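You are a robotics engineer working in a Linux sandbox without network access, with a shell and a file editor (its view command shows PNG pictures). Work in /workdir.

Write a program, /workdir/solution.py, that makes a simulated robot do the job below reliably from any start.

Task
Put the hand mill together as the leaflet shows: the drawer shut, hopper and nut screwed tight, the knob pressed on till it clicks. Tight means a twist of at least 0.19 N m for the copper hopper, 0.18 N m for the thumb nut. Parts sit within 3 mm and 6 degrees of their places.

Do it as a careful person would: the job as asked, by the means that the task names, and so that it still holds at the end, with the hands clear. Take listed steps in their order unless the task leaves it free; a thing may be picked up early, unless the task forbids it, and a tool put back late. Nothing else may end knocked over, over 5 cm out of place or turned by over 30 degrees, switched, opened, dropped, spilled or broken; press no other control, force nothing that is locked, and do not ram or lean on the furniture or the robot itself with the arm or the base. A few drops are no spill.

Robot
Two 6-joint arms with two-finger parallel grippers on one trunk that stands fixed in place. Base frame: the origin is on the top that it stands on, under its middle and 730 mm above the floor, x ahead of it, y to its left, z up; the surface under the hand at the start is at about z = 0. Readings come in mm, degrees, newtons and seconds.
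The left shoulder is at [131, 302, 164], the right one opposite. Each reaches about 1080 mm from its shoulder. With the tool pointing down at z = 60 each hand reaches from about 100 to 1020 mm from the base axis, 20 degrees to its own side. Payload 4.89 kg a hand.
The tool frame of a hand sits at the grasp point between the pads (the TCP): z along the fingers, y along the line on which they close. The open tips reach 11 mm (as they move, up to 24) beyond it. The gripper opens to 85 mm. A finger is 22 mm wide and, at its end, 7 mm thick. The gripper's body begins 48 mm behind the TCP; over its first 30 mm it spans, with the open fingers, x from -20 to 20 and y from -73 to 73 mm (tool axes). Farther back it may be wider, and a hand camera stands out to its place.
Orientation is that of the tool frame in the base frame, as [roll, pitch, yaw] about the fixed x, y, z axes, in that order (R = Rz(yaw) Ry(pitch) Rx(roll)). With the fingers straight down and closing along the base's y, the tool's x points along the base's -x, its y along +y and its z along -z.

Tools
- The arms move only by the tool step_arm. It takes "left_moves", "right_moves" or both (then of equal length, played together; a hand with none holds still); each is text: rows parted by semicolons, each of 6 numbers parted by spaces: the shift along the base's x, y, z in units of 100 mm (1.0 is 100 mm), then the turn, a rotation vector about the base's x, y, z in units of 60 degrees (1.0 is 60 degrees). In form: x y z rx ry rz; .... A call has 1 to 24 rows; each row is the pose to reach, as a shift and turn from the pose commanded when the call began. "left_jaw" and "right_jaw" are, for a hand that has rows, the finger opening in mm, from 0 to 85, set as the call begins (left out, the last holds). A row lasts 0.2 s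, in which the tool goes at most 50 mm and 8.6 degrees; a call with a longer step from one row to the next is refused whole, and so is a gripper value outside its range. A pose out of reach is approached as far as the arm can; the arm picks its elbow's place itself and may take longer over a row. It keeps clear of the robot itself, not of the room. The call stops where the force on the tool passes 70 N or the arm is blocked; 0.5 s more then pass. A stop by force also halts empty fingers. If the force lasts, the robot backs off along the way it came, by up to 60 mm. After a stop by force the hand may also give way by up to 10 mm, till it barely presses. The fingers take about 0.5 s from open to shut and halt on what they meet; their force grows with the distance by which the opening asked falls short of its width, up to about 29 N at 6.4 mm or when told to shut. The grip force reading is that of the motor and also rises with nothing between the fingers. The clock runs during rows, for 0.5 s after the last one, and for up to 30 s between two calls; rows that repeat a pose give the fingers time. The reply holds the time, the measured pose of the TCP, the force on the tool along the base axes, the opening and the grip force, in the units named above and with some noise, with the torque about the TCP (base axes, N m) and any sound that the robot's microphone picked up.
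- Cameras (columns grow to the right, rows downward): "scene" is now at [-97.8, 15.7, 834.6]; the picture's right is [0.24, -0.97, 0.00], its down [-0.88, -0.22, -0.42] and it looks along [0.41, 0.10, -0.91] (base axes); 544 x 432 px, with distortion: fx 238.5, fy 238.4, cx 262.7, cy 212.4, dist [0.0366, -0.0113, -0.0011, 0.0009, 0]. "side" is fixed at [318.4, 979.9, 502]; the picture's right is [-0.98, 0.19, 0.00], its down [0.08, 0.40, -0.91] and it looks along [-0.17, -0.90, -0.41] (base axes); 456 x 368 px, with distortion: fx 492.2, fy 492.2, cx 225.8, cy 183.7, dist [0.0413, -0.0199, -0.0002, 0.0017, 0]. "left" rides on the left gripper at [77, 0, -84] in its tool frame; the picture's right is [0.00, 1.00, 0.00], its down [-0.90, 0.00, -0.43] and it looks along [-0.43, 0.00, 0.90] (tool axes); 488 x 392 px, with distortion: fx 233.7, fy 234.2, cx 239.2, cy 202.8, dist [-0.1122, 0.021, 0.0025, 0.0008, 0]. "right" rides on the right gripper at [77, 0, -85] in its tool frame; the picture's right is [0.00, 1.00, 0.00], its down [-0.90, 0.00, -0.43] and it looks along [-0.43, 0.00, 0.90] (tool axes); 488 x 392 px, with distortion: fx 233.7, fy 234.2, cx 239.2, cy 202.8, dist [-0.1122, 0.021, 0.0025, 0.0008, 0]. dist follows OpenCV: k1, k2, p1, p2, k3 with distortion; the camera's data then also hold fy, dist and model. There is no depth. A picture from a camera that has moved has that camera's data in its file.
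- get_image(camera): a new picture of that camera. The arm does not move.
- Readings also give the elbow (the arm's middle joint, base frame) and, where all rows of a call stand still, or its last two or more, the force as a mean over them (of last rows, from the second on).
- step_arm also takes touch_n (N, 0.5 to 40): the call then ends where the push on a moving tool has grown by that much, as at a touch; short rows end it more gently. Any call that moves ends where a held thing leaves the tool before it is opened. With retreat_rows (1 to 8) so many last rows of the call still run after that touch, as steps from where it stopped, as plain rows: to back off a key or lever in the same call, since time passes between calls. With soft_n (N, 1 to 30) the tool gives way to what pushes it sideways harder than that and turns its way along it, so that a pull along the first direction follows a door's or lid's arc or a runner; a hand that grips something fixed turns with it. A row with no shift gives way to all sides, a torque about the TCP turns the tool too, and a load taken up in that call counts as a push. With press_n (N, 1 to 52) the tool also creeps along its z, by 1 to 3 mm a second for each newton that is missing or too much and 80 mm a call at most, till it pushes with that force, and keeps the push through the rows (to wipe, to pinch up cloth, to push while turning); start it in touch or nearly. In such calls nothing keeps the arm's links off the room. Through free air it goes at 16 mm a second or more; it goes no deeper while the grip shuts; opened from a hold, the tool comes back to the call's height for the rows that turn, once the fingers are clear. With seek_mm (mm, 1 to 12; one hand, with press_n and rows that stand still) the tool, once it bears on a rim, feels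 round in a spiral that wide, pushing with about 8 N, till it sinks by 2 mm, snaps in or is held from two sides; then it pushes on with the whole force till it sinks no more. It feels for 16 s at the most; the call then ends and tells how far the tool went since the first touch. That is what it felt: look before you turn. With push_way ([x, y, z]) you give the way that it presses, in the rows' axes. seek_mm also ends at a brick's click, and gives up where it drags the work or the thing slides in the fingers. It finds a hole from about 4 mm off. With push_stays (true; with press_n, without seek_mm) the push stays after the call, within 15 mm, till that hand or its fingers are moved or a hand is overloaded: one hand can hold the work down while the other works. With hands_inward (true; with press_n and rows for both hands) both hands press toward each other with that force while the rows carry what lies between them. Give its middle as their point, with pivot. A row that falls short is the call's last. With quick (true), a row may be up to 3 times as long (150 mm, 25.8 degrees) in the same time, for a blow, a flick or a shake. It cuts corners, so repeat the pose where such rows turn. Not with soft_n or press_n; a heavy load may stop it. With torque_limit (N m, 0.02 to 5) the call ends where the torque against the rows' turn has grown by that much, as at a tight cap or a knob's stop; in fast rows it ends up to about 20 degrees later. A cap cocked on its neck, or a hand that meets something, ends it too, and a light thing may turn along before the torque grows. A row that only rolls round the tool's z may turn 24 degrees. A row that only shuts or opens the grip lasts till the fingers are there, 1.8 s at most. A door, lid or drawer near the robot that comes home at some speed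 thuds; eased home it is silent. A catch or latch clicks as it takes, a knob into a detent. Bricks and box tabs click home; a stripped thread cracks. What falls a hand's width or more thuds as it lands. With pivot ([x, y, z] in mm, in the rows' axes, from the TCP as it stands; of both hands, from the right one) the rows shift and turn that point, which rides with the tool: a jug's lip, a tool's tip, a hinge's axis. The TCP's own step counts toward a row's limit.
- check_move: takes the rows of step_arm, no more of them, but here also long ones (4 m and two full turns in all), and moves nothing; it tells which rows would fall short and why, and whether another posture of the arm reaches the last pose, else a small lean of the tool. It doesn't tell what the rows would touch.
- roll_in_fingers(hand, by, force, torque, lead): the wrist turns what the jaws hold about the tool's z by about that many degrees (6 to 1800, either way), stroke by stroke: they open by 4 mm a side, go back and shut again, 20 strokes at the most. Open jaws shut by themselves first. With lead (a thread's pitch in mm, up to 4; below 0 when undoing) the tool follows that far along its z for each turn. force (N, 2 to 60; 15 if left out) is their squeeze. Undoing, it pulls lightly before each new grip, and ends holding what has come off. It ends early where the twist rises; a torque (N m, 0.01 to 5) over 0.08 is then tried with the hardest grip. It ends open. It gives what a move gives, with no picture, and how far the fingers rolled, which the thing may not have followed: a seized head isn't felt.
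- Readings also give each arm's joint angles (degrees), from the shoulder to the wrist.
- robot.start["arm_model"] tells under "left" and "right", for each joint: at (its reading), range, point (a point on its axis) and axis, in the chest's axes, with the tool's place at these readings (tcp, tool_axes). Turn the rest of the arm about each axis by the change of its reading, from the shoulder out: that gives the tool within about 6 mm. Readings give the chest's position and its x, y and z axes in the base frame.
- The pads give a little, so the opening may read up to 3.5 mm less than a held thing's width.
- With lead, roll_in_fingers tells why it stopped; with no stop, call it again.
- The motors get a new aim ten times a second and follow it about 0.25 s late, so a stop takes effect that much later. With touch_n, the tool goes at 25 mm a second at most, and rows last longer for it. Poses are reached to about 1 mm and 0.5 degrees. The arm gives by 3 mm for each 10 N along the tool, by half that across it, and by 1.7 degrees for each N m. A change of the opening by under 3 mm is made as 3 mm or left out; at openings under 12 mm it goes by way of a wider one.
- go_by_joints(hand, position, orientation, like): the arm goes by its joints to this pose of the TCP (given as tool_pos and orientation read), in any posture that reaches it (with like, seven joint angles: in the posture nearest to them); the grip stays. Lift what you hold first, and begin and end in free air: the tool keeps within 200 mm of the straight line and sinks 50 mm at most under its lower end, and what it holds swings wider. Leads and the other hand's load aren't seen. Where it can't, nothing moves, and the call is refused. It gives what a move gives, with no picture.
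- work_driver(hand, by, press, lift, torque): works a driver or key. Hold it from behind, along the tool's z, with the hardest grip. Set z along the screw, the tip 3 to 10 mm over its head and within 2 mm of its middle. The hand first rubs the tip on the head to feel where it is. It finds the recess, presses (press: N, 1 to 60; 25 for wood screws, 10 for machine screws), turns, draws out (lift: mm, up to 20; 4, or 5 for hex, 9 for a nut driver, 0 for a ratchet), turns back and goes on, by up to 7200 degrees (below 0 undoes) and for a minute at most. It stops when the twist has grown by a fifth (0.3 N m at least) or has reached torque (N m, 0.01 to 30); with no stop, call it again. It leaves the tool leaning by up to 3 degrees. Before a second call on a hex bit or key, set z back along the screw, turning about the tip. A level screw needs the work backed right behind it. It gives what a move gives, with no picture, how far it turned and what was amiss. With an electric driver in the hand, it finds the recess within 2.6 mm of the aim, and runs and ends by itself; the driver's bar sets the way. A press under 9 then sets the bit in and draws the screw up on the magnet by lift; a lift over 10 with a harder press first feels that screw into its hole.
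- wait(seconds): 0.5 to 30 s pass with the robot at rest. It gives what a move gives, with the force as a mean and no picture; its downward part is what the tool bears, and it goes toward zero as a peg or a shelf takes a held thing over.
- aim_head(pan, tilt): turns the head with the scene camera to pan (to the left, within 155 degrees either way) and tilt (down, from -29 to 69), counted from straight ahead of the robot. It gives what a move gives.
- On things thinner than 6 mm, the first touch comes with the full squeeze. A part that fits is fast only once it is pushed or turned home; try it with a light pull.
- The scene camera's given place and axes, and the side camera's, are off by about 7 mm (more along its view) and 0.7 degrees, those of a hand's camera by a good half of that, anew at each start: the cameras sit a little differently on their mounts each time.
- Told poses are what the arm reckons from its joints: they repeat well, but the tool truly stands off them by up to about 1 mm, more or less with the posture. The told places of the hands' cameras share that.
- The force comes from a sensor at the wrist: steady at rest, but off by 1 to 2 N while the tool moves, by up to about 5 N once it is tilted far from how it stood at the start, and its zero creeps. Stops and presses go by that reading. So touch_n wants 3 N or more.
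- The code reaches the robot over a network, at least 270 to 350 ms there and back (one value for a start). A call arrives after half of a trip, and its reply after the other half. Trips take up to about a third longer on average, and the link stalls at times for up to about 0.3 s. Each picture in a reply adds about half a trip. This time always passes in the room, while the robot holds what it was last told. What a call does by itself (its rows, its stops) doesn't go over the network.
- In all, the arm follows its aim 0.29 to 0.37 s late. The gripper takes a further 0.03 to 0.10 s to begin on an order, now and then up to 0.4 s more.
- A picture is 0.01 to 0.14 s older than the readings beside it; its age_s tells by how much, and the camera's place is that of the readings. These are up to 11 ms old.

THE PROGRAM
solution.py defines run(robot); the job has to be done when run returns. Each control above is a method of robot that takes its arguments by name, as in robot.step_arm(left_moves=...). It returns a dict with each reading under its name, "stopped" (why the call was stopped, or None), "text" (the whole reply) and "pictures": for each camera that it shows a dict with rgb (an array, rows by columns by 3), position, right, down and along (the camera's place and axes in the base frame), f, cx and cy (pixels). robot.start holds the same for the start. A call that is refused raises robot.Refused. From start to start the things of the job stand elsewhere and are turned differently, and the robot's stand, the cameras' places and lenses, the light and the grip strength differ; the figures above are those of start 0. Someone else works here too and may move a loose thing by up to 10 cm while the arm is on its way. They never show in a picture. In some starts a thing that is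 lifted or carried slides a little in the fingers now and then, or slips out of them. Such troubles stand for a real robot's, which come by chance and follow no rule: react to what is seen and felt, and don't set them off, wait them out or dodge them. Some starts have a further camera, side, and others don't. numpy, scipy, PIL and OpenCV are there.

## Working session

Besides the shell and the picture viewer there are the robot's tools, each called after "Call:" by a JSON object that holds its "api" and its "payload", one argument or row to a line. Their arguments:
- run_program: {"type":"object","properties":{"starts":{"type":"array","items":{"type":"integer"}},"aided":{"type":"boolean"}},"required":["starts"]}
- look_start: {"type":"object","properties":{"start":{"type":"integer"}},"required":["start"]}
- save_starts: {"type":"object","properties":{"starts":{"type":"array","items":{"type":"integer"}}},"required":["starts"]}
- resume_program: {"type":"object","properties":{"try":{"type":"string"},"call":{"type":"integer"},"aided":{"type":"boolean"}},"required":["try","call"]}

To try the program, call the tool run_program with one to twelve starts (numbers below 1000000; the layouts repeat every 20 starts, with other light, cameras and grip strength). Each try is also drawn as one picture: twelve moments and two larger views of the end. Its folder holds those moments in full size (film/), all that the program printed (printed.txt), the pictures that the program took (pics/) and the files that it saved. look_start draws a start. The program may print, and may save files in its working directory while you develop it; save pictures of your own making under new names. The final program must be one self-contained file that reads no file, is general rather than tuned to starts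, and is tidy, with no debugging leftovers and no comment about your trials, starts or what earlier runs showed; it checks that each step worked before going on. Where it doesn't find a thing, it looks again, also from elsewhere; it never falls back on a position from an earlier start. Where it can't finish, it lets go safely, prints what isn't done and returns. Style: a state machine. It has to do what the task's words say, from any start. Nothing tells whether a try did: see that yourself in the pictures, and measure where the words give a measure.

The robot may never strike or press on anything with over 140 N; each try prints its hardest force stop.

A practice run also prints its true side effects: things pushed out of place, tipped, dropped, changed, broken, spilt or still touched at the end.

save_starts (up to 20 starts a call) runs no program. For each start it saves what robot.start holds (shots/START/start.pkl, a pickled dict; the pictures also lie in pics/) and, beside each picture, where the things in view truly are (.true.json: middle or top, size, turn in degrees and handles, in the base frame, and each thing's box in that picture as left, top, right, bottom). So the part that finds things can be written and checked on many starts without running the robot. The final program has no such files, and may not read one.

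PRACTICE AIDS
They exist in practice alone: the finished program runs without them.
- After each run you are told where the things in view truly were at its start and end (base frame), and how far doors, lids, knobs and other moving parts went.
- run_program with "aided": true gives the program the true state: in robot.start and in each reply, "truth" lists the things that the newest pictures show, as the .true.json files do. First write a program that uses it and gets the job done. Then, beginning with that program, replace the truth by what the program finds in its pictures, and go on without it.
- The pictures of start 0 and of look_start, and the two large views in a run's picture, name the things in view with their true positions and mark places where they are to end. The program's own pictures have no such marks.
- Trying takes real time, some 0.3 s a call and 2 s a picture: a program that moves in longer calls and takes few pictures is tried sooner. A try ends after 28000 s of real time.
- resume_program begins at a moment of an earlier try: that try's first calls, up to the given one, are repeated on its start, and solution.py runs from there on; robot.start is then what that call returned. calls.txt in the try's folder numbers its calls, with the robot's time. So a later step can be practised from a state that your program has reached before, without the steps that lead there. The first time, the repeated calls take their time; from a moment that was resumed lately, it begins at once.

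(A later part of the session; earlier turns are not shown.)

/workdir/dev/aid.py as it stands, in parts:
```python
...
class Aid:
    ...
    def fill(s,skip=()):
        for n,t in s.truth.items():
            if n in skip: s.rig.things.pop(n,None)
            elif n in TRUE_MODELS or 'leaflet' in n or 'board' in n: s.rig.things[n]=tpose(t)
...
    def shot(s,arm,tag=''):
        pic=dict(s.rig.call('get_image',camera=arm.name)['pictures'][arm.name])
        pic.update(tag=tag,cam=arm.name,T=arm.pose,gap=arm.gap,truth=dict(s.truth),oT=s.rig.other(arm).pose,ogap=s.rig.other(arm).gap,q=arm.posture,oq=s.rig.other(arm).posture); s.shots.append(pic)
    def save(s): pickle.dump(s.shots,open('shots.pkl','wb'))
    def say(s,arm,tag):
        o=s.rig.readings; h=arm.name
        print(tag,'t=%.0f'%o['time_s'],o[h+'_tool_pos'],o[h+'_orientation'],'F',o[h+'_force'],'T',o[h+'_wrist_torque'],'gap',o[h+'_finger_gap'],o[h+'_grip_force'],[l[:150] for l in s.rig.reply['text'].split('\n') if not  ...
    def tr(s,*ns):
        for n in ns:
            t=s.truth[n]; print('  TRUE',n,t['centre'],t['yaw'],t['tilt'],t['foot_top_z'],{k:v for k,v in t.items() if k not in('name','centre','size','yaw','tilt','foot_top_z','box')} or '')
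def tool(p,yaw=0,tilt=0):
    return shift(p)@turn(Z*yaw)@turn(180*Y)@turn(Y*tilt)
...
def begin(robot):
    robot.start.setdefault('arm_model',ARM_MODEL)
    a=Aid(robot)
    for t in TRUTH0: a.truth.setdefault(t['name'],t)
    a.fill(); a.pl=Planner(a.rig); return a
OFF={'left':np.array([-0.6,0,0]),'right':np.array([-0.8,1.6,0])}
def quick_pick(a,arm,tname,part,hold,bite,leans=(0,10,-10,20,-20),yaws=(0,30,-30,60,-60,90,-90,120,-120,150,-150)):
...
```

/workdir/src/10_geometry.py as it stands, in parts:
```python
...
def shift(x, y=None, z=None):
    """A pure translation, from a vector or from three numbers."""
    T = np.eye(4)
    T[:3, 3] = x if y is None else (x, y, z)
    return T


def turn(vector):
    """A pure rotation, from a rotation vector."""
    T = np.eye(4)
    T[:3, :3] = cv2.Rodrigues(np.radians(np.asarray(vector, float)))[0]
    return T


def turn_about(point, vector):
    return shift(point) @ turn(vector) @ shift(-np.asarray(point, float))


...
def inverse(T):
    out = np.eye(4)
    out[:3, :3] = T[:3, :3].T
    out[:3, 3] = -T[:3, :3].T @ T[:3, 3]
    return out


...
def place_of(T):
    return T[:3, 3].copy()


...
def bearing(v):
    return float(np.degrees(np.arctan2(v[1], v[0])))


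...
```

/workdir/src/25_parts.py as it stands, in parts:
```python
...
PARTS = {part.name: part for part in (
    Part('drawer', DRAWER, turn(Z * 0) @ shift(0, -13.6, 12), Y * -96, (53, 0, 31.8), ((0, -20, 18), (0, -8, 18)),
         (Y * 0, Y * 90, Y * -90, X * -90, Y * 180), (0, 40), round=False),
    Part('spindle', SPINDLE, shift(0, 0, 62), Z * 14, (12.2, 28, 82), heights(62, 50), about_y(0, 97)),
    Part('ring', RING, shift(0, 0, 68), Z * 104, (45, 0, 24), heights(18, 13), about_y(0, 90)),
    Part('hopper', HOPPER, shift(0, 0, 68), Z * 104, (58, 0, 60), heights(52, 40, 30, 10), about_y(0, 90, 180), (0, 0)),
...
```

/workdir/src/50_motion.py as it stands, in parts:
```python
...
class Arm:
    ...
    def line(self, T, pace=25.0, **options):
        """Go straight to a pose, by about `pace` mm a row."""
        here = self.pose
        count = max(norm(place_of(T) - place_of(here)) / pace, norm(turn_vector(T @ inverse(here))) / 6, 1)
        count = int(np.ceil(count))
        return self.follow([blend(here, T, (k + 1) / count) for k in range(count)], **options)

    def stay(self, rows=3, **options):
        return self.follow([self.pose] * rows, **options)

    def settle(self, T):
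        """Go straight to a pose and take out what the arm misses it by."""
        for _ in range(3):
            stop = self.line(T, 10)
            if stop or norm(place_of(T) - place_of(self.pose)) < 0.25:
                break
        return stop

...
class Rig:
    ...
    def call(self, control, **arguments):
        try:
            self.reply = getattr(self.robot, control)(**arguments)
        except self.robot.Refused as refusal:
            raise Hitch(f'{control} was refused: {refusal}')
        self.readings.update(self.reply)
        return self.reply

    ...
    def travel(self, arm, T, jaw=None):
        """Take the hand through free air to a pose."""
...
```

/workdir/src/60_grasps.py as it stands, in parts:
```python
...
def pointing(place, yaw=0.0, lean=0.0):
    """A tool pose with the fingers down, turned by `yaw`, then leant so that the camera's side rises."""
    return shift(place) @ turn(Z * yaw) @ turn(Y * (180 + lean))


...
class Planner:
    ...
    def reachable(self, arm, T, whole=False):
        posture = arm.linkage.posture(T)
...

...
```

```bash
cd /workdir && cat src/50_motion.py src/60_grasps.py dev/aid.py dev/exp.py dev/load.py dev/fake.py dev/build.py dev/mont.py tt.py
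```

```text
# ======================================================================================
# Motion: the arms, the room that they have, and the paths that they take.
# ======================================================================================

JOINT_WEIGHTS = np.array([1, 1, 0.8, 0.5, 0.5, 0.3])


class Hitch(Exception):
    """A step did not go as planned."""


class Arm:
    """An arm with its hand: readings, the camera's mount, the load, and moves along given poses."""

    def __init__(self, rig, name, side):
        self.rig, self.name, self.side = rig, name, side
        start = rig.robot.start
        chest = frame(start['chest position'], start['chest axes'][2], start['chest axes'][0])
        self.linkage = Linkage(start['arm_model'][name], chest, side)
        self.mount = np.eye(4)
        self.load = None   # the held thing's model and its pose in the tool frame
        self.home = shift(420, -350 * side, 420) @ turn(180 * Y)
        self.waiting = self.linkage.posture(self.home)   # where it is counted on to be while the other arm works

    def reading(self, key):
        return np.array(self.rig.readings[f'{self.name}_{key}'], float)

    @property
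    def pose(self):
        T = shift(self.reading('tool_pos'))
        T[:3, :3] = Rotation.from_euler('xyz', self.reading('orientation'), degrees=True).as_matrix()
        return T

    @property
    def posture(self):
        return self.reading('joint angles')[[0, 1, 3, 4, 5, 6]]

    @property
    def gap(self):
        return float(np.clip(self.reading('finger_gap'), 0, 85))

    def rows(self, poses):
        here = self.pose
        return ';'.join(' '.join(f'{v:.5f}' for v in np.r_[(place_of(T) - place_of(here)) / 100,
                                                          turn_vector(T @ inverse(here)) / 60]) for T in poses)

    def follow(self, poses, jaw=None, **options):
        """Go through poses that lie a row apart; returns why the arm stopped early, or None."""
        if jaw is not None:
            options[f'{self.name}_jaw'] = float(np.clip(jaw, 0, 85))
        for first in range(0, len(poses), 20):
            rows = {f'{self.name}_moves': self.rows(poses[first:first + 20])}
            reply = self.rig.call('step_arm', **rows, **options)
            if reply['stopped'] or 'out of reach' in reply['text']:
                return reply['stopped'] or 'out of reach'
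        return None

    def line(self, T, pace=25.0, **options):
        """Go straight to a pose, by about `pace` mm a row."""
        here = self.pose
        count = max(norm(place_of(T) - place_of(here)) / pace, norm(turn_vector(T @ inverse(here))) / 6, 1)
        count = int(np.ceil(count))
        return self.follow([blend(here, T, (k + 1) / count) for k in range(count)], **options)

    def stay(self, rows=3, **options):
        return self.follow([self.pose] * rows, **options)

    def settle(self, T):
        """Go straight to a pose and take out what the arm misses it by."""
        for _ in range(3):
            stop = self.line(T, 10)
            if stop or norm(place_of(T) - place_of(self.pose)) < 0.25:
                break
        return stop

    def look(self):
        picture = self.rig.call('get_image', camera=self.name)['pictures'][self.name]
        return View(picture, self.mount, [(gripper(round(self.gap)), self.pose)])


class Rig:
    """The robot, and what is known to stand around it."""

    OWN_MARGIN, ARM_MARGIN, THING_MARGIN = 24.0, 18.0, 10.0

    def __init__(self, robot):
        self.robot, self.readings, self.reply = robot, dict(robot.start), robot.start
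        self.arms = [Arm(self, 'left', -1), Arm(self, 'right', 1)]
        self.things = {'pole': (POLE, np.eye(4))}
        self.bounds = np.array([(-1000.0, -600.0, 0.0), (650.0, 600.0, 1100.0)])
        self.chance = np.random.default_rng(0)

    def call(self, control, **arguments):
        try:
            self.reply = getattr(self.robot, control)(**arguments)
        except self.robot.Refused as refusal:
            raise Hitch(f'{control} was refused: {refusal}')
        self.readings.update(self.reply)
        return self.reply

    @contextlib.contextmanager
    def without(self, *names):
        """Leave some things out of account for a while."""
        hidden = {name: self.things.pop(name) for name in names if name in self.things}
        try:
            yield
        finally:
            self.things.update(hidden)

    def other(self, arm):
        return self.arms[arm is self.arms[0]]

    def arm_room(self, arm, postures, partner=None, whole=True):
        """For each posture, by how much the arm stays outside all margins.

        `partner` is the other arm's posture. Unless `whole`, hand and load are not held against things.
        """
        links, other = arm.linkage, self.other(arm)
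        balls, poses = links.balls(postures)
        others = other.linkage.balls(other.posture if partner is None else partner)[0]
        room = np.minimum(links.own_room(balls) - self.OWN_MARGIN,
                          ball_gap(balls, links.radii, others, other.linkage.radii) - self.ARM_MARGIN)
        moving = (links.owner >= 2) & (whole | (links.owner < 8))
        balls, radii = balls[:, moving], links.radii[moving]
        if whole and arm.load:
            model, T = arm.load
            points = carry(T, model.hull[::len(model.hull) // 40 + 1])
            balls, radii = np.hstack([balls, carry_all(poses, points)]), np.r_[radii, np.full(len(points), 4.0)]
        gaps = np.minimum(balls - self.bounds[0], self.bounds[1] - balls).min(-1)
        for model, T in self.things.values():
            gaps = np.minimum(gaps, model.gap_within(carry(inverse(T), balls), 100))
        return np.minimum(room, (gaps - radii).min(1) - self.THING_MARGIN)

    def room(self, model, T):
        """The least distance of a placed model from the table and from all things."""
        return min(carry(T, model.hull)[:, 2].min(), *(distance(model, T, *placed) for placed in self.things.values()))

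    def route(self, arm, goal):
        """Postures from the present one to the goal, between which the joints can move evenly."""
        links, ends = arm.linkage, np.array([arm.posture, goal])
        lack = min(self.arm_room(arm, ends[:1])[0], 0) - 2

        def advance(a, b):
            """The last free posture on the way from a to b. A margin broken at the start must soon be regained."""
            line = between(a, b, 1.0)
            away = np.linalg.norm((line - ends[0]) * JOINT_WEIGHTS, axis=1)
            free = self.arm_room(arm, line) >= np.interp(away, (4, 20), (lack, -2))
            free &= (abs(line[:, 4] - 90) < 72) & (line[:, 2] > 12)
            return b if free.all() else line[max(free.argmin() - 3, 0)]

        def grow(tree, aim):
            """Trees are lists of branches, each of which runs from the root to a tip."""
            branch = min(tree, key=lambda branch: norm((branch[-1] - aim) * JOINT_WEIGHTS))
            tree.append(branch + [advance(branch[-1], aim)])
            return tree[-1]

        if self.arm_room(arm, goal)[0] < -2:
            return None
        raised = [links.posture(shift(0, 0, up) @ T) for up in (60, 130, 220) for T in links.poses(ends)]
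        aims = [goal] + [q for q in raised if q is not None]
        trees = [[[end]] for end in ends]
        for attempt in range(400):
            aim = aims[attempt] if attempt < len(aims) else np.clip(
                aims[self.chance.integers(len(aims))] + self.chance.normal(size=6) * 16 / JOINT_WEIGHTS,
                links.limits[:, 0] + 5, links.limits[:, 1] - 5)
            side = attempt // 2 % 2 if attempt >= len(aims) else max(attempt - 1, 0) % 2
            first = grow(trees[side], aim)
            second = grow(trees[1 - side], first[-1])
            if second[-1] is first[-1]:
                path = first + second[-2::-1]
                return shortened(path[::-1] if side else path, lambda a, b: advance(a, b) is b)
        return None

    def travel(self, arm, T, jaw=None):
        """Take the hand through free air to a pose."""
        goal = arm.linkage.posture(T)
        path = None if goal is None else self.route(arm, goal)
        if path is None:
            raise Hitch(f'the {arm.name} arm finds no way')
        poses = arm.linkage.poses(np.vstack([between(a, b, 0.2) for a, b in zip(path, path[1:])]))
        turns = Rotation.from_matrix(poses[1:, :3, :3] @ poses[:-1, :3, :3].transpose(0, 2, 1)).magnitude()
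        steps = np.maximum(np.linalg.norm(np.diff(poses[:, :3, 3], axis=0), axis=1) / (30 if arm.load else 38),
                           np.degrees(turns) / 6.5)
        marks = np.searchsorted(np.cumsum(steps), np.linspace(0, steps.sum(), int(steps.sum()) + 2)[1:-1])
        stop = arm.follow(list(poses[marks]) + [T], jaw)
        if stop:
            raise Hitch(f'the {arm.name} arm was stopped on its way: {stop}')


def between(a, b, step):
    return np.linspace(a, b, int(abs((b - a) * JOINT_WEIGHTS).max() / step) + 2)


def shortened(path, joins):
    """Cut the corners of a path wherever `joins` allows the direct way."""
    for _ in range(2):
        points = [q for a, b in zip(path, path[1:]) for q in np.linspace(a, b, 5)[:-1]] + [path[-1]]
        path, at = [points[0]], 0
        while at < len(points) - 1:
            at = next((k for k in range(len(points) - 1, at + 1, -1) if joins(points[at], points[k])), at + 1)
            path.append(points[at])
        path.reverse()
    return path
# ======================================================================================
# Grasps: how a part can be taken where it lies, and set down where it is wanted.
# ======================================================================================

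def pointing(place, yaw=0.0, lean=0.0):
    """A tool pose with the fingers down, turned by `yaw`, then leant so that the camera's side rises."""
    return shift(place) @ turn(Z * yaw) @ turn(Y * (180 + lean))


@dataclass(frozen=True, eq=False)
class Grip:
    """The hand's pose in a part's frame, but for a turn about the part's axis."""
    pose: np.ndarray
    lean: float
    cost: float


@functools.lru_cache(None)
def grips(part):
    """The grips in which the pads cover enough of the part."""
    width, low, high = part.band
    tip, found = fingertip(width), []
    for (rank, hold), lean, bite in itertools.product(enumerate(part.holds), range(-180, 180, 10), (12, 8, 4, 1, -2)):
        pose = pointing(hold, 0, lean) @ shift(0, 0, bite - tip)
        line = carry(inverse(pose), np.linspace((0, hold[1], low), (0, hold[1], high), 41))
        covered = ((abs(line[:, 0]) < 11) & (line[:, 2] < tip) & (line[:, 2] > tip - PAD_LENGTH)).mean()
        share = min(covered * (high - low) / min(high - low, 18), 1)
        if share > 0.5 and distance(gripper(int(width) + 12), pose, part.model, np.eye(4)) > 2:
            found.append(Grip(pose, lean, 2 * rank + 25 * (1 - share) + 0.2 * (12 - bite)))
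    return found


@dataclass
class Reach:
    """A pose of the hand, and the pose in free air from which it is reached in a straight line."""
    pose: np.ndarray
    clear: np.ndarray


@dataclass
class Move:
    """A planned move of a part by one arm."""
    arm: Arm
    take: Reach
    opening: float
    goal: np.ndarray   # the part's pose at the end
    give: Reach        # the hand's pose as the part enters


class Planner:
    def __init__(self, rig):
        self.rig = rig

    def reachable(self, arm, T, whole=False):
        posture = arm.linkage.posture(T)
        return posture is not None and self.rig.arm_room(arm, posture, self.rig.other(arm).waiting, whole)[0] >= 0

    def way_out(self, arm, T, gap, load=None, least=50.0, ways=None):
        """A pose in free air that a straight line from T leads to; None if there is none."""
        back, y = -T[:3, 2], T[:3, 1]
        start, held, arm.load = arm.linkage.posture(T), arm.load, load
        try:
            for way in ways or (unit(back + 0.5 * (Z - y * y[2])), back, Z):
                for length in np.arange(10.0, 230.0, 12.0):
                    pose, margin = shift(way * length) @ T, min(length / 8, 6)
                    posture = arm.linkage.posture(pose)
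                    if (not self.reachable(arm, pose) or abs(posture - start).max() > 60
                            or self.rig.room(gripper(round(gap)), pose) < margin
                            or load and self.rig.room(load[0], pose @ load[1]) < margin - 1):
                        break
                    if length >= least and self.reachable(arm, pose, whole=True):
                        return pose
            return None
        finally:
            arm.load = held

    def hand_fits(self, arm, T, gap, margin=1.2):
        return self.reachable(arm, T) and self.rig.room(gripper(round(gap)), T) >= margin

    def taking(self, arm, part, P, T):
        """How the hand gets to T around a part that lies at P, with which opening; None if it can't."""
        width = part.band[0]
        with self.rig.without(part.name):
            if not self.hand_fits(arm, T, width) or self.way_out(
                    arm, T, width, (part.model, inverse(T) @ P), ways=(Z, unit(Z - T[:3, 2]))) is None:
                return None
        for opening in (width + 22, width + 12):
            clear = self.way_out(arm, T, opening, least=70) if self.hand_fits(arm, T, opening) else None
            if clear is not None:
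                return Reach(T, clear), opening
        return None
import pickle,time
np.set_printoptions(precision=2,suppress=True,linewidth=160)
TRUE_MODELS={'hand mill stand':STAND,'spice drawer':DRAWER,'cone spindle':SPINDLE,'grinding ring':RING,'copper hopper':HOPPER,'hopper lid':LID,'setting collar':COLLAR,'mill crank':CRANK,'thumb nut':NUT,'crank knob':KNOB,'mill brush':BRUSH}
def tpose(t):
    n=t['name']; c=np.array(t['centre'],float); R=turn(Z*t['yaw'])
    if 'leaflet' in n: return EASEL, shift(c*(1,1,0))@R@turn(90*Z)@shift(-96.5,0,0)
    if 'board' in n: return BOARD, shift(c*(1,1,0))@R@turn(90*Z)
    m=TRUE_MODELS[n]; return m, shift(c)@R@shift(-m.middle)
class Aid:
    def __init__(s,robot):
        s.rig=Rig(robot); s.truth={}; s.shots=[]; s.take(robot.start)
        s.L,s.R=s.rig.arms
        call=s.rig.call
        def logged(*a,**k):
            o=call(*a,**k); s.take(o); return o
        s.rig.call=logged
    def take(s,o):
        for t in o.get('truth',[]): s.truth[t['name']]=t
    def fill(s,skip=()):
        for n,t in s.truth.items():
            if n in skip: s.rig.things.pop(n,None)
            elif n in TRUE_MODELS or 'leaflet' in n or 'board' in n: s.rig.things[n]=tpose(t)
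        b=s.truth['blue board']['centre']; s.rig.bounds[1,0]=b[0]+375; s.rig.bounds[0,1]=b[1]-650; s.rig.bounds[1,1]=b[1]+700
    def shot(s,arm,tag=''):
        pic=dict(s.rig.call('get_image',camera=arm.name)['pictures'][arm.name])
        pic.update(tag=tag,cam=arm.name,T=arm.pose,gap=arm.gap,truth=dict(s.truth),oT=s.rig.other(arm).pose,ogap=s.rig.other(arm).gap,q=arm.posture,oq=s.rig.other(arm).posture); s.shots.append(pic)
    def save(s): pickle.dump(s.shots,open('shots.pkl','wb'))
    def say(s,arm,tag):
        o=s.rig.readings; h=arm.name
        print(tag,'t=%.0f'%o['time_s'],o[h+'_tool_pos'],o[h+'_orientation'],'F',o[h+'_force'],'T',o[h+'_wrist_torque'],'gap',o[h+'_finger_gap'],o[h+'_grip_force'],[l[:150] for l in s.rig.reply['text'].split('\n') if not l.startswith(('time_s','left_','right_','chest','head pan','left joints','right joints'))])
    def tr(s,*ns):
        for n in ns:
            t=s.truth[n]; print('  TRUE',n,t['centre'],t['yaw'],t['tilt'],t['foot_top_z'],{k:v for k,v in t.items() if k not in('name','centre','size','yaw','tilt','foot_top_z','box')} or '')
def tool(p,yaw=0,tilt=0):
    return shift(p)@turn(Z*yaw)@turn(180*Y)@turn(Y*tilt)
def looking(target,yaw,tilt,dist,off=0):
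    T=tool((0,0,0),yaw,tilt); a=np.radians(25.3+off)
    return shift(np.array(target,float)-carry(T,CAMERA_PLACE+dist*np.array([-np.sin(a),0,np.cos(a)])))@T
def begin(robot):
    robot.start.setdefault('arm_model',ARM_MODEL)
    a=Aid(robot)
    for t in TRUTH0: a.truth.setdefault(t['name'],t)
    a.fill(); a.pl=Planner(a.rig); return a
OFF={'left':np.array([-0.6,0,0]),'right':np.array([-0.8,1.6,0])}
def quick_pick(a,arm,tname,part,hold,bite,leans=(0,10,-10,20,-20),yaws=(0,30,-30,60,-60,90,-90,120,-120,150,-150)):
    rig=a.rig; m,P=tpose(a.truth[tname]); P=shift(OFF[arm.name])@P; w=part.band[0]
    rig.things.pop(tname,None); rig.things[part.name]=(m,P)
    for lean in leans:
        for yaw in yaws:
            T=pointing(carry(P,hold),yaw,lean)@shift(0,0,bite-11*abs(np.sin(np.radians(lean)))-fingertip(w))
            r=a.pl.taking(arm,part,P,T)
            if r: break
        if r: break
    print('pick',tname,arm.name,yaw,lean,r[1])
    rig.travel(arm,r[0].clear,jaw=r[1]); arm.line(T@shift(0,0,-8)); arm.settle(T); arm.stay(4,jaw=0); a.say(arm,'grip')
    rig.things.pop(part.name); H=inverse(arm.pose)@P; arm.line(shift(0,0,70)@arm.pose); arm.load=(m,H)
    return H,yaw,lean
def side_look(a,arm,target,dist=200,off=-15,tilts=(-64,-55,-45),yaws=None):
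    for d in (dist,dist+30,dist+60):
      for tilt in tilts:
        for dy in yaws or (0,-15,15,-30,30,-45,45,-60,60):
            T=looking(target,90*arm.side+dy,tilt,d,off); q=arm.linkage.posture(T)
            if q is not None and a.rig.arm_room(arm,q)[0]>15 and q[2]<150:
                a.rig.travel(arm,T); return True
    print('no side look')
def run(robot):
    a=begin(robot); rig=a.rig; L,R=a.L,a.R
    rig.things.pop('mill crank')
    T=shift(0,0,-60)@R.pose
    side_look(a,L,(315,50,170))
    R.line(shift(0,0,24)@T); R.settle(shift(0,0,23)@T); a.say(R,'above'); print(place_of(T)); a.shot(R,'crank'); a.shot(L,'side'); a.tr('mill crank','cone spindle')
    R.line(shift(0,0,-4)@T,3,touch_n=4); a.say(R,'touch'); a.shot(R,'crank'); a.shot(L,'side'); a.tr('mill crank','cone spindle')
    for k in range(5):
        P=R.pose; R.follow([turn_about(place_of(P),Z*-2.5*(i+1))@P for i in range(6)],press_n=5); a.say(R,'twist'); a.shot(L,'side'); a.tr('mill crank','cone spindle')
    a.save()
import glob,sys,pickle,time,json
sys.path.insert(0,'/workdir/dev')
from mont import mont
for _f in sorted(glob.glob('/workdir/src/*.py')):
    exec(compile(open(_f).read(),_f,'exec'))
np.set_printoptions(precision=2,suppress=True,linewidth=160)
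def overlay(view,items,c=None,rad=None,size=480,flip=True,blockers=()):
    img=np.uint8(np.clip(view.rgb[...,::-1],0,255))
    if c is None: c=carry(items[0][1],items[0][0].middle)
    if rad is None: rad=items[0][0].radius*1.15
    uv=view.project(np.array(c,float)); r=rad*view.focal[0]/norm(c-view.eye); s=size/(2*r)
    sg=-1 if flip else 1
    M=np.array([[sg*s,0,size/2-sg*s*uv[0]],[0,sg*s,size/2-sg*s*uv[1]]])
    out=cv2.warpAffine(img,M,(size,size),flags=cv2.INTER_CUBIC)
    for m,T in items:
        t=Trace(view,m,T,blockers)
        for p,w in zip(view.project(carry(T,t.points))@M[:,:2].T+M[:,2],t.weight):
            cv2.circle(out,tuple(np.int32(np.round(p*8))),9,(0,255,0) if w>0.9 else (255,255,0) if w>0.4 else (255,0,255),-1,cv2.LINE_AA,3)
    return out
def true_pose(t,model):
    return shift(t['centre'])@turn(Z*t['yaw'])@shift(-model.middle)
from load import *
exec(open('/workdir/dev/aid.py').read())
class Fake:
    class Refused(Exception): pass
    def __init__(s,n):
        s.start=pickle.load(open(f'/workdir/shots/{n}/start.pkl','rb'))
        T={}
        for f in glob.glob(f'/workdir/shots/{n}/pics/*.true.json'):
            d=json.load(open(f))
            for t in (d if isinstance(d,list) else d['things']): T[t['name']]=t
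        s.start['truth']=list(T.values())
def put(arm,T,gap=85):
    q=arm.linkage.posture(T); r=arm.rig.readings; h=arm.name
    r[h+'_tool_pos']=place_of(T); r[h+'_orientation']=Rotation.from_matrix(T[:3,:3]).as_euler('xyz',degrees=True); r[h+'_joint angles']=np.insert(q,2,0); r[h+'_finger_gap']=gap
# build.py [extra files]: src/*.py (+ extras) -> solution.py
import glob,sys
parts=[open(f).read().strip('\n') for f in sorted(glob.glob('/workdir/src/*.py'))+sys.argv[1:]]
open('/workdir/solution.py','w').write('\n\n\n'.join(parts)+'\n')
import sys,cv2,numpy as np,glob
# mont.py out cols scale [flip] files...
def mont(ims,cols):
    h=max(i.shape[0] for i in ims); w=max(i.shape[1] for i in ims)
    ims=[cv2.copyMakeBorder(i,0,h-i.shape[0],0,w-i.shape[1],cv2.BORDER_CONSTANT) for i in ims]
    while len(ims)%cols: ims.append(ims[0]*0)
    return np.vstack([np.hstack(ims[r:r+cols]) for r in range(0,len(ims),cols)])
if __name__=='__main__':
    out,cols,sc=sys.argv[1],int(sys.argv[2]),float(sys.argv[3]); fs=sys.argv[4:]
    flip=False;crop=None
    if fs[0]=='flip': flip=True; fs=fs[1:]
    if fs[0].startswith('crop='): crop=[int(x) for x in fs[0][5:].split(',')]; fs=fs[1:]
    ims=[]
    for f in fs:
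        i=cv2.imread(f)
        if crop: i=i[crop[1]:crop[3],crop[0]:crop[2]]
        if flip: i=i[::-1,::-1]
        i=cv2.resize(i,None,fx=sc,fy=sc,interpolation=cv2.INTER_CUBIC if sc>1 else cv2.INTER_AREA)
        cv2.putText(i,f.split('/')[-1][:-4],(3,14),0,0.5,(0,255,0),1)
        ims.append(i)
    cv2.imwrite(out,mont(ims,cols))
import json,glob,sys
def things(s):
    d={}
    for f in glob.glob(f'shots/{s}/pics/*.true.json'):
        for t in json.load(open(f))['things']:
            d[t['name']]=t
    return d
if __name__=='__main__':
  for s in sys.argv[1:]:
    print('--',s)
    for n,t in sorted(things(s).items()):
        print(f"{n:20s}",[int(x) for x in t['centre']],[int(x) for x in t['size']],int(t['yaw']),t['tilt'],t['foot_top_z'], {k:v for k,v in t.items() if k not in('name','centre','size','yaw','tilt','foot_top_z','box')} or '')
```

View /workdir/start0/pics/000_scene.png

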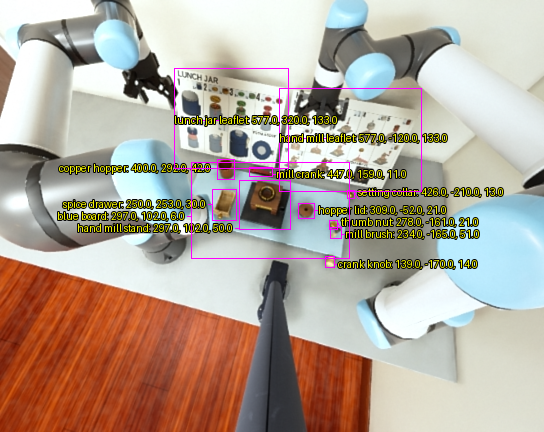

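```bash
cd /workdir && ls runs pics runs/022_start9 && tail -25 runs/022_start9/calls.txt && cat runs/022_start9/printed.txt | cut -c1-260 && python3 tt.py 9
```

```text
pics:
a.png
all0.png
all1.png
b.png
c.png
m.png
r0.png

runs:
002_start0
003_start9
004_start9
005_start9
006_start9
007_start9
008_start9
009_start9
010_start9
011_start9
012_start9
013_start9
014_start9
015_start9
016_start9
017_start9
018_start9
019_start9
020_start9
021_start9
022_start9

runs/022_start9:
calls.txt
film
film.png
pics
printed.txt
shots.pkl
solution.py
122 318.2 s step_arm
123 320.1 s step_arm
124 321.7 s step_arm
125 324.2 s step_arm
126 324.5 s get_image
127 329.1 s step_arm
128 330.4 s step_arm
129 331.5 s step_arm
130 332.6 s step_arm
131 333.7 s step_arm
132 334.1 s get_image
133 334.6 s get_image
134 337.1 s step_arm
135 337.4 s get_image
136 337.9 s get_image
137 340.1 s step_arm
138 340.6 s get_image
139 342.9 s step_arm
140 343.2 s get_image
141 345.6 s step_arm
142 345.9 s get_image
143 348.2 s step_arm
144 348.6 s get_image
145 350.8 s step_arm
146 351.1 s get_image
above t=334 [315.0, 52.0, 211.8] [179.7, 0.0, -38.9] F [0.6, 0.1, -0.5] T [0.0, 0.09, 0.0] gap 22.1 40.0 []
[315.1  52.1 189.5]
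  TRUE mill crank [346.0, 27.0, 197.0] -38.0 0 [186.0, 207.0] 
  TRUE cone spindle [315.0, 51.0, 129.0] 16.0 0 [74.0, 184.0] 
touch t=337 [314.8, 52.6, 197.4] [179.7, 0.0, -38.9] F [0.3, -0.8, 0.7] T [0.1, 0.02, -0.01] gap 22.1 39.9 ["stopped in row 7 (right hand): the force on the tool changed by as much as was asked; the commanded pose now lies on the row's line, as far along as t"
  TRUE mill crank [346.0, 28.0, 182.0] -38.0 0 [171.0, 193.0] 
  TRUE cone spindle [315.0, 51.0, 129.0] 16.0 0 [74.0, 184.0] 
twist t=340 [315.2, 53.1, 197.5] [179.9, -0.1, -53.7] F [-0.6, -1.3, 5.3] T [0.04, -0.02, 0.01] gap 22.1 39.6 []
  TRUE mill crank [339.0, 21.0, 182.0] -53.0 0 [172.0, 193.0] 
  TRUE cone spindle [316.0, 51.0, 129.0] 16.0 0 [74.0, 184.0] 
twist t=343 [315.2, 53.0, 197.5] [180.0, -0.2, -68.7] F [0.8, -0.2, 4.5] T [-0.05, -0.03, 0.02] gap 22.1 39.6 []
  TRUE mill crank [330.0, 16.0, 182.0] -68.0 0 [172.0, 193.0] 
  TRUE cone spindle [315.0, 51.0, 129.0] 15.0 0 [74.0, 184.0] 
twist t=346 [315.6, 52.9, 192.8] [179.9, -0.2, -83.8] F [-0.5, -1.1, 6.7] T [-0.07, 0.08, 0.08] gap 22.1 40.2 []
  TRUE mill crank [320.0, 13.0, 177.0] -83.0 0 [166.0, 188.0] 
  TRUE cone spindle [316.0, 51.0, 129.0] 12.0 0 [74.0, 184.0] 
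twist t=348 [315.7, 52.8, 190.3] [180.0, -0.2, -99.0] F [0.1, -1.4, 2.7] T [0.01, 0.06, 0.06] gap 22.1 39.1 []
  TRUE mill crank [310.0, 13.0, 175.0] -99.0 0 [164.0, 186.0] 
  TRUE cone spindle [315.0, 51.0, 129.0] -3.0 0 [74.0, 184.0] 
twist t=351 [316.0, 53.0, 187.7] [-179.9, 0.0, -113.8] F [2.2, -0.2, 1.7] T [0.05, 0.03, 0.02] gap 22.1 39.7 []
  TRUE mill crank [299.0, 16.0, 179.0] -114.0 3 [166.0, 192.0] 
  TRUE cone spindle [315.0, 50.0, 129.0] -24.0 1 [74.0, 184.0] 
-- 9
blue board           [300, 50, 6] [620, 260, 12] -90 0 [0.0, 12.0] 
cone spindle         [238, 336, 67] [32, 32, 110] -23 0 [12.0, 122.0] 
copper hopper        [380, 200, 42] [58, 58, 60] -90 0 [12.0, 72.0] 
crank knob           [173, -61, 28] [28, 28, 32] -4 0 [12.0, 44.0] 
grinding ring        [385, 334, 24] [45, 45, 24] 123 0 [12.0, 36.0] 
hand mill leaflet    [557, -235, 133] [420, 193, 265] -92 0 [0.0, 265.0] 
hand mill stand      [300, 50, 50] [160, 170, 76] -90 0 [12.0, 88.0] 
hopper lid           [359, -137, 21] [58, 58, 18] -24 0 [12.0, 30.0] 
lunch jar leaflet    [577, 270, 133] [420, 193, 265] -90 0 [0.0, 265.0] 
mill brush           [240, -218, 51] [19, 19, 77] -90 0 [12.0, 89.0] 
mill crank           [295, -123, 23] [98, 22, 21] -90 0 [12.0, 33.0] 
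setting collar       [187, -239, 17] [32, 32, 10] -16 0 [12.0, 22.0] 
spice drawer         [252, 200, 30] [62, 116, 35] -90 0 [12.0, 47.0] 
thumb nut            [272, -259, 21] [26, 26, 17] 142 0 [12.0, 29.0] 
```

```bash
cd /workdir && cat > dev/exp.py <<'EOF'
def run(robot):
    a=begin(robot); rig=a.rig; L,R=a.L,a.R
    a.shot(L,'side'); a.shot(R,'x'); a.tr('mill crank','cone spindle','hand mill stand')
    P=R.pose
    d=-90-a.truth['mill crank']['yaw']
    R.line(turn_about(place_of(P),Z*d)@P); a.say(R,'turned')
    R.stay(4,jaw=40); R.line(shift(0,0,70)@R.pose); a.shot(L,'side'); a.tr('mill crank','cone spindle')
    R.load=None; a.fill()
    rig.travel(R,tool((272,-259,200),0,0)); a.shot(R,'nut'); a.tr('thumb nut')
    H,yaw,lean=quick_pick(a,R,'thumb nut',PARTS['nut'],Z*8,7,leans=(0,))
    a.shot(R,'nut in hand')
    c=np.array(a.truth['cone spindle']['centre'],float)*(1,1,0)+OFF['right']
    for y in (0,-30,30,-60,60,-90):
        T=shift(c+Z*184)@turn(Z*y)@turn(Z*-bearing(inverse(H)[:3,0])+0)@inverse(H)
        T=shift(c+Z*184)@turn(Z*y)@inverse(H)
        T=pointing(place_of(T),y,0); T=shift(c+Z*184-place_of(T@H))@T
        if a.pl.reachable(R,shift(0,0,70)@T,True): break
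    print('yaw',y)
    rig.travel(R,shift(0,0,70)@T); R.line(shift(0,0,8)@T); R.settle(shift(0,0,4)@T); a.shot(L,'side'); a.shot(R,'nut'); a.tr('thumb nut','cone spindle')
    R.line(shift(0,0,-14)@T,3,touch_n=4); a.say(R,'touch'); a.shot(L,'side'); a.shot(R,'nut'); a.tr('thumb nut','cone spindle','mill crank')
    a.save()
EOF
python3 dev/build.py dev/aid.py dev/const9.py dev/exp.py
```

```text
(no output)
```

Call:
{"api": "resume_program", "payload": {
  "try": "022_start9",
  "call": 143,
  "aided": true
}}

```text
start 9: the program crashed; ended at 371 s after 16 calls; force stops 0; side effects: none; picture: runs/023_start9/film.png
truly, at the start (base frame, mm): hand mill stand middle [300.0, 50.0, 50.0], turned -90.0 degrees; spice drawer middle [252.0, 200.0, 30.0], turned -90.0 degrees; cone spindle middle [238.0, 336.0, 67.0], turned -23.0 degrees; grinding ring middle [385.0, 334.0, 24.0], turned 123.0 degrees; hopper lid middle [359.0, -137.0, 21.0], turned -24.0 degrees; setting collar middle [187.0, -239.0, 17.0], turned -16.0 degrees; mill crank middle [295.0, -123.0, 23.0], turned -90.0 degrees; mill brush middle [240.0, -218.0, 51.0], turned -90.0 degrees; copper hopper middle [380.0, 200.0, 42.0], turned -90.0 degrees; thumb nut middle [272.0, -259.0, 21.0], turned 142.0 degrees; crank knob middle [173.0, -61.0, 28.0], turned -4.0 degrees; lunch jar leaflet middle [577.0, 270.0, 133.0], turned -90.0 degrees; hand mill leaflet middle [557.0, -235.0, 133.0], turned -92.0 degrees; blue board middle [300.0, 50.0, 6.0], turned -90.0 degrees
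truly, at the end (base frame, mm): hand mill stand middle [301.0, 50.0, 50.0], turned -90.0 degrees; spice drawer middle [298.0, 50.0, 42.0], turned -90.0 degrees; cone spindle middle [315.0, 51.0, 129.0], turned -3.0 degrees; hopper lid middle [316.0, 51.0, 143.0], turned -14.0 degrees; setting collar middle [315.0, 50.0, 159.0], turned -35.0 degrees; mill crank middle [313.0, 12.0, 171.0], turned -93.0 degrees; mill brush middle [240.0, -218.0, 51.0], turned -90.0 degrees; copper hopper middle [316.0, 50.0, 110.0], turned -83.0 degrees; thumb nut middle [348.0, -140.0, 21.0], turned 120.0 degrees; crank knob middle [173.0, -61.0, 28.0], turned -4.0 degrees; hand mill leaflet middle [557.0, -235.0, 133.0], turned -92.0 degrees; blue board middle [300.0, 50.0, 6.0], turned -90.0 degrees; lunch jar leaflet middle [577.0, 270.0, 133.0], turned -90.0 degrees
  TRUE mill crank [310.0, 13.0, 175.0] -99.0 0 [164.0, 185.0] 
  TRUE cone spindle [315.0, 51.0, 129.0] -3.0 0 [74.0, 184.0] 
  TRUE hand mill stand [301.0, 50.0, 50.0] -90.0 0 [12.0, 88.0] 
turned t=350 [315.3, 52.6, 189.5] [179.9, 0.0, -90.0] F [0.3, -0.1, 0.5] T [-0.06, 0.06, 0.01] gap 22.1 39.5 []
  TRUE mill crank [313.0, 12.0, 171.0] -93.0 7 [154.0, 187.0] 
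  TRUE cone spindle [315.0, 51.0, 129.0] -3.0 0 [74.0, 184.0] 
  TRUE thumb nut [272.0, -259.0, 21.0] 142.0 0 [12.0, 29.0] 
pick thumb nut right -30 0 48
grip t=367 [271.0, -257.5, 37.2] [180.0, 0.0, 150.0] F [-0.1, -0.2, 0.0] T [0.01, 0.02, 0.02] gap 25.5 39.4 []
yaw 0
Traceback (most recent call last):
  File "solution.py", line 1089, in run
    rig.travel(R,shift(0,0,70)@T); R.line(shift(0,0,8)@T); R.settle(shift(0,0,4)@T); a.shot(L,'side'); a.shot(R,'nut'); a.tr('thumb nut','cone spindle')
    ~~~~~~~~~~^^^^^^^^^^^^^^^^^^^
  File "solution.py", line 888, in travel
    raise Hitch(f'the {arm.name} arm was stopped on its way: {stop}')
<run_path>.Hitch: the right arm was stopped on its way: stopped in row 5 (right hand): the held thing left the tool; the commanded pose is now the measured one
```

```bash
cd /workdir && ls runs/023_start9/pics && cat runs/023_start9/calls.txt | tail -18 && python3 dev/mont.py pics/a.png 3 1.0 flip runs/023_start9/pics/*.png
```

```text
184_left.json
184_left.png
185_right.json
185_right.png
189_left.json
189_left.png
191_right.json
191_right.png
199_right.json
199_right.png
142 345.9 s get_image
143 348.2 s step_arm
144 348.5 s get_image
145 349.0 s get_image
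146 350.5 s step_arm
147 352.5 s step_arm
148 354.0 s step_arm
149 354.3 s get_image
150 358.2 s step_arm
151 358.6 s get_image
152 360.9 s step_arm
153 362.4 s step_arm
154 363.5 s step_arm
155 364.6 s step_arm
156 366.6 s step_arm
157 368.1 s step_arm
158 368.4 s get_image
159 370.4 s step_arm
```

View /workdir/pics/a.png

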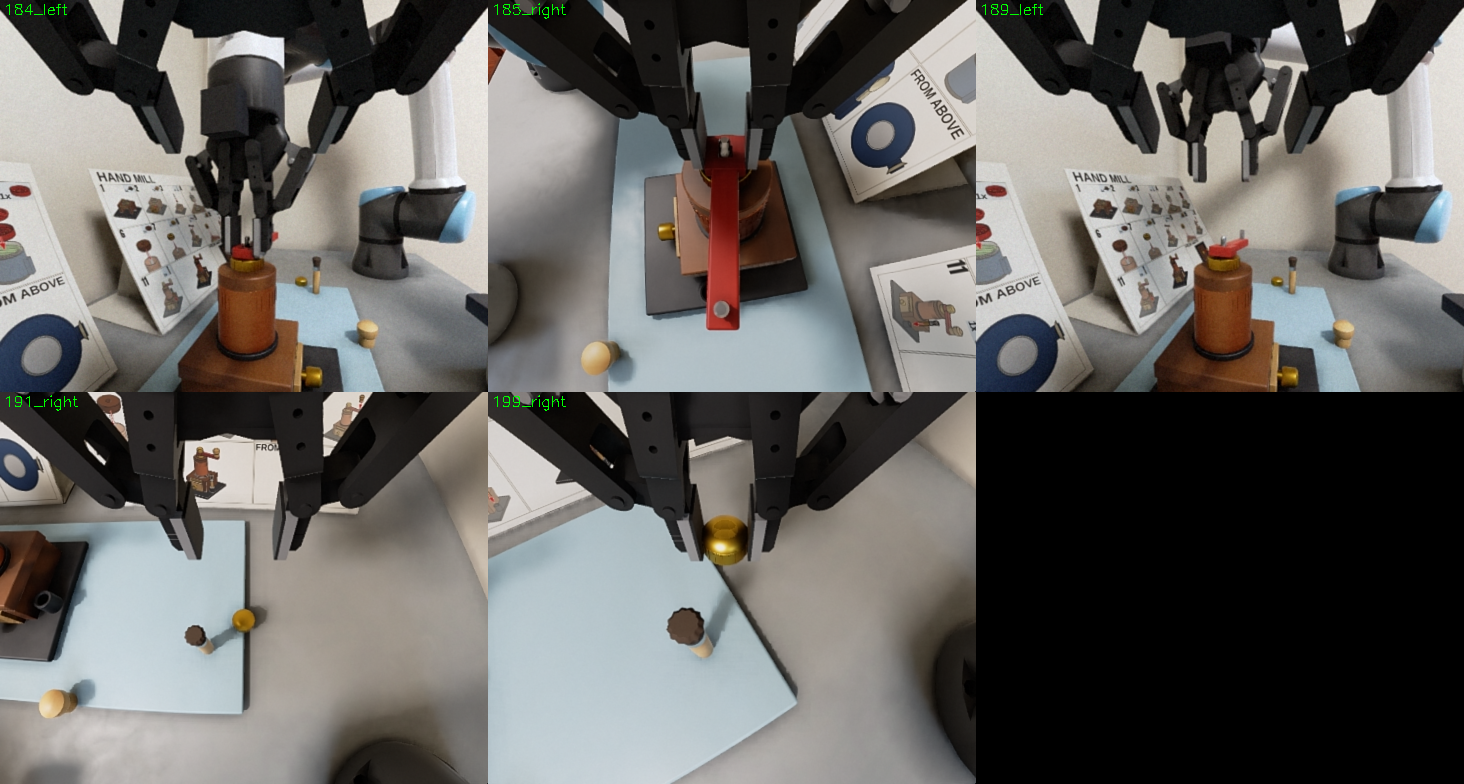

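```bash
cd /workdir && cat > dev/exp.py <<'EOF'
def run(robot):
    a=begin(robot); rig=a.rig; L,R=a.L,a.R
    a.shot(L,'side'); a.shot(R,'x'); a.tr('mill crank','cone spindle','hand mill stand','thumb nut')
    a.fill()
    H,yaw,lean=quick_pick(a,R,'thumb nut',PARTS['nut'],Z*8,7,leans=(0,))
    a.shot(R,'nut in hand')
    c=np.array(a.truth['cone spindle']['centre'],float)*(1,1,0)+OFF['right']
    for y in (0,-30,30,-60,60,-90):
        T=pointing(c,y,0); T=shift(c+Z*184-place_of(T@H))@T
        if a.pl.reachable(R,shift(0,0,70)@T,True): break
    print('yaw',y)
    rig.travel(R,shift(0,0,70)@T); R.line(shift(0,0,8)@T); R.settle(shift(0,0,4)@T); a.shot(L,'side'); a.shot(R,'nut'); a.tr('thumb nut','cone spindle')
    R.line(shift(0,0,-14)@T,3,touch_n=4); a.say(R,'touch'); a.shot(L,'side'); a.shot(R,'nut'); a.tr('thumb nut','cone spindle','mill crank')
    a.save()
    rig.call('roll_in_fingers',hand='right',by=720,lead=1,torque=0.24); a.say(R,'roll'); a.shot(L,'side'); a.shot(R,'nut'); a.tr('thumb nut','cone spindle','mill crank')
    a.save()
EOF
python3 dev/build.py dev/aid.py dev/const9.py dev/exp.py
```

```text
(no output)
```

Call:
{"api": "resume_program", "payload": {
  "try": "023_start9",
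  "call": 159,
  "aided": true
}}

```text
start 9: the program crashed; ended at 373 s after 2 calls; force stops 0; side effects: none; picture: runs/024_start9/film.png
truly, at the start (base frame, mm): hand mill stand middle [300.0, 50.0, 50.0], turned -90.0 degrees; spice drawer middle [252.0, 200.0, 30.0], turned -90.0 degrees; cone spindle middle [238.0, 336.0, 67.0], turned -23.0 degrees; grinding ring middle [385.0, 334.0, 24.0], turned 123.0 degrees; hopper lid middle [359.0, -137.0, 21.0], turned -24.0 degrees; setting collar middle [187.0, -239.0, 17.0], turned -16.0 degrees; mill crank middle [295.0, -123.0, 23.0], turned -90.0 degrees; mill brush middle [240.0, -218.0, 51.0], turned -90.0 degrees; copper hopper middle [380.0, 200.0, 42.0], turned -90.0 degrees; thumb nut middle [272.0, -259.0, 21.0], turned 142.0 degrees; crank knob middle [173.0, -61.0, 28.0], turned -4.0 degrees; lunch jar leaflet middle [577.0, 270.0, 133.0], turned -90.0 degrees; hand mill leaflet middle [557.0, -235.0, 133.0], turned -92.0 degrees; blue board middle [300.0, 50.0, 6.0], turned -90.0 degrees
truly, at the end (base frame, mm): hand mill stand middle [301.0, 50.0, 50.0], turned -90.0 degrees; spice drawer middle [298.0, 50.0, 42.0], turned -90.0 degrees; cone spindle middle [315.0, 51.0, 129.0], turned -3.0 degrees; hopper lid middle [316.0, 51.0, 143.0], turned -14.0 degrees; setting collar middle [315.0, 50.0, 159.0], turned -35.0 degrees; mill crank middle [313.0, 12.0, 171.0], turned -93.0 degrees; mill brush middle [240.0, -218.0, 51.0], turned -90.0 degrees; copper hopper middle [316.0, 50.0, 110.0], turned -83.0 degrees; thumb nut middle [351.0, -17.0, 37.0], turned 174.0 degrees; crank knob middle [173.0, -61.0, 28.0], turned -4.0 degrees; blue board middle [300.0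, 50.0, 6.0], turned -90.0 degrees; lunch jar leaflet middle [577.0, 270.0, 133.0], turned -90.0 degrees; hand mill leaflet middle [557.0, -235.0, 133.0], turned -92.0 degrees
  TRUE mill crank [313.0, 12.0, 171.0] -93.0 7 [154.0, 187.0] 
  TRUE cone spindle [315.0, 51.0, 129.0] -3.0 0 [74.0, 184.0] 
  TRUE hand mill stand [301.0, 50.0, 50.0] -90.0 0 [12.0, 88.0] 
  TRUE thumb nut [351.0, -17.0, 37.0] 174.0 90 [19.0, 55.0] 
Traceback (most recent call last):
  File "solution.py", line 1075, in run
    H,yaw,lean=quick_pick(a,R,'thumb nut',PARTS['nut'],Z*8,7,leans=(0,))
               ~~~~~~~~~~^^^^^^^^^^^^^^^^^^^^^^^^^^^^^^^^^^^^^^^^^^^^^^^
  File "solution.py", line 1053, in quick_pick
    print('pick',tname,arm.name,yaw,lean,r[1])
                                         ~^^^
TypeError: 'NoneType' object is not subscriptable
```

```bash
cd /workdir && cat > dev/exp.py <<'EOF'
def run(robot):
    a=begin(robot); rig=a.rig; L,R=a.L,a.R
    a.shot(L,'side'); a.shot(R,'x'); a.tr('mill crank','cone spindle','hand mill stand','thumb nut')
    a.fill()
    c=np.array(a.truth['cone spindle']['centre'],float)*(1,1,0)+OFF['right']
    for attempt in range(3):
        H,yaw,lean=quick_pick(a,R,'thumb nut',PARTS['nut'],Z*8,7,leans=(0,))
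        a.shot(R,'nut in hand')
        for y in (0,-30,30,-60,60,-90):
            T=pointing(c,y,0); T=shift(c+Z*184-place_of(T@H))@T
            if a.pl.reachable(R,shift(0,0,70)@T,True): break
        print('yaw',y)
        try:
            rig.travel(R,shift(0,0,70)@T); break
        except Hitch as h:
            print(h); R.load=None; rig.call('wait',seconds=3); a.shot(L,'side'); a.shot(R,'x'); a.tr('thumb nut'); a.fill()
    R.line(shift(0,0,8)@T); R.settle(shift(0,0,4)@T); a.shot(L,'side'); a.shot(R,'nut'); a.tr('thumb nut','cone spindle')
    R.line(shift(0,0,-14)@T,3,touch_n=4); a.say(R,'touch'); a.shot(L,'side'); a.shot(R,'nut'); a.tr('thumb nut','cone spindle','mill crank')
    a.save()
    rig.call('roll_in_fingers',hand='right',by=720,lead=1,torque=0.24); a.say(R,'roll'); a.shot(L,'side'); a.shot(R,'nut'); a.tr('thumb nut','cone spindle','mill crank')
    a.save()
EOF
python3 dev/build.py dev/aid.py dev/const9.py dev/exp.py
```

```text
(no output)
```

Call:
{"api": "resume_program", "payload": {
  "try": "023_start9",
  "call": 151,
  "aided": true
}}

```text
start 9: the program ran to its end; ended at 434 s after 23 calls; force stops 0; side effects: none; picture: runs/025_start9/film.png
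truly, at the start (base frame, mm): hand mill stand middle [300.0, 50.0, 50.0], turned -90.0 degrees; spice drawer middle [252.0, 200.0, 30.0], turned -90.0 degrees; cone spindle middle [238.0, 336.0, 67.0], turned -23.0 degrees; grinding ring middle [385.0, 334.0, 24.0], turned 123.0 degrees; hopper lid middle [359.0, -137.0, 21.0], turned -24.0 degrees; setting collar middle [187.0, -239.0, 17.0], turned -16.0 degrees; mill crank middle [295.0, -123.0, 23.0], turned -90.0 degrees; mill brush middle [240.0, -218.0, 51.0], turned -90.0 degrees; copper hopper middle [380.0, 200.0, 42.0], turned -90.0 degrees; thumb nut middle [272.0, -259.0, 21.0], turned 142.0 degrees; crank knob middle [173.0, -61.0, 28.0], turned -4.0 degrees; lunch jar leaflet middle [577.0, 270.0, 133.0], turned -90.0 degrees; hand mill leaflet middle [557.0, -235.0, 133.0], turned -92.0 degrees; blue board middle [300.0, 50.0, 6.0], turned -90.0 degrees
truly, at the end (base frame, mm): hand mill stand middle [301.0, 50.0, 50.0], turned -90.0 degrees; spice drawer middle [298.0, 50.0, 42.0], turned -90.0 degrees; hopper lid middle [315.0, 50.0, 143.0], turned -15.0 degrees; setting collar middle [315.0, 50.0, 159.0], turned 88.0 degrees; mill crank middle [349.0, 69.0, 171.0], turned 29.0 degrees; mill brush middle [240.0, -218.0, 51.0], turned -90.0 degrees; copper hopper middle [316.0, 50.0, 110.0], turned -83.0 degrees; thumb nut middle [315.0, 50.0, 186.0], turned 167.0 degrees; crank knob middle [173.0, -61.0, 28.0], turned -4.0 degrees; blue board middle [300.0, 50.0, 6.0], turned -90.0 degrees; lunch jar leaflet middle [577.0, 270.0, 133.0], turned -90.0 degrees; hand mill leaflet middle [557.0, -235.0, 133.0], turned -92.0 degrees
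  TRUE mill crank [313.0, 12.0, 171.0] -93.0 7 [154.0, 187.0] 
  TRUE cone spindle [315.0, 51.0, 129.0] -3.0 0 [74.0, 184.0] 
  TRUE hand mill stand [301.0, 50.0, 50.0] -90.0 0 [12.0, 88.0] 
  TRUE thumb nut [272.0, -259.0, 21.0] 142.0 0 [12.0, 29.0] 
pick thumb nut right -30 0 48
grip t=369 [270.8, -257.7, 37.5] [-180.0, -0.1, 150.2] F [0.1, -0.1, -0.3] T [0.03, 0.01, 0.01] gap 25.5 40.2 []
yaw 0
  TRUE thumb nut [316.0, 52.0, 196.0] 171.0 0 [188.0, 205.0] 
  TRUE cone spindle [315.0, 51.0, 129.0] -3.0 0 [74.0, 184.0] 
touch t=382 [314.2, 51.6, 204.0] [-179.8, -0.1, 179.8] F [0.2, -0.8, 0.0] T [0.01, -0.02, 0.03] gap 25.5 39.6 ["stopped in row 5 (right hand): the force on the tool changed by as much as was asked; the commanded pose now lies on the row's line, as far along as t"]
  TRUE thumb nut [316.0, 52.0, 187.0] 171.0 0 [178.0, 196.0] 
  TRUE cone spindle [316.0, 51.0, 129.0] -3.0 0 [74.0, 184.0] 
  TRUE mill crank [314.0, 13.0, 171.0] -93.0 7 [155.0, 188.0] 
roll t=433 [315.4, 50.1, 201.8] [179.1, -0.4, 179.7] F [0.0, 0.1, -0.1] T [-0.01, 0.01, 0.01] gap 38.4 0.1 ['fingers rolled: 720.0', 'strokes: 6']
  TRUE thumb nut [315.0, 50.0, 186.0] 167.0 0 [177.0, 194.0] 
  TRUE cone spindle [316.0, 51.0, 129.0] -3.0 0 [74.0, 184.0] 
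  TRUE mill crank [349.0, 69.0, 171.0] 29.0 8 [153.0, 188.0]
```

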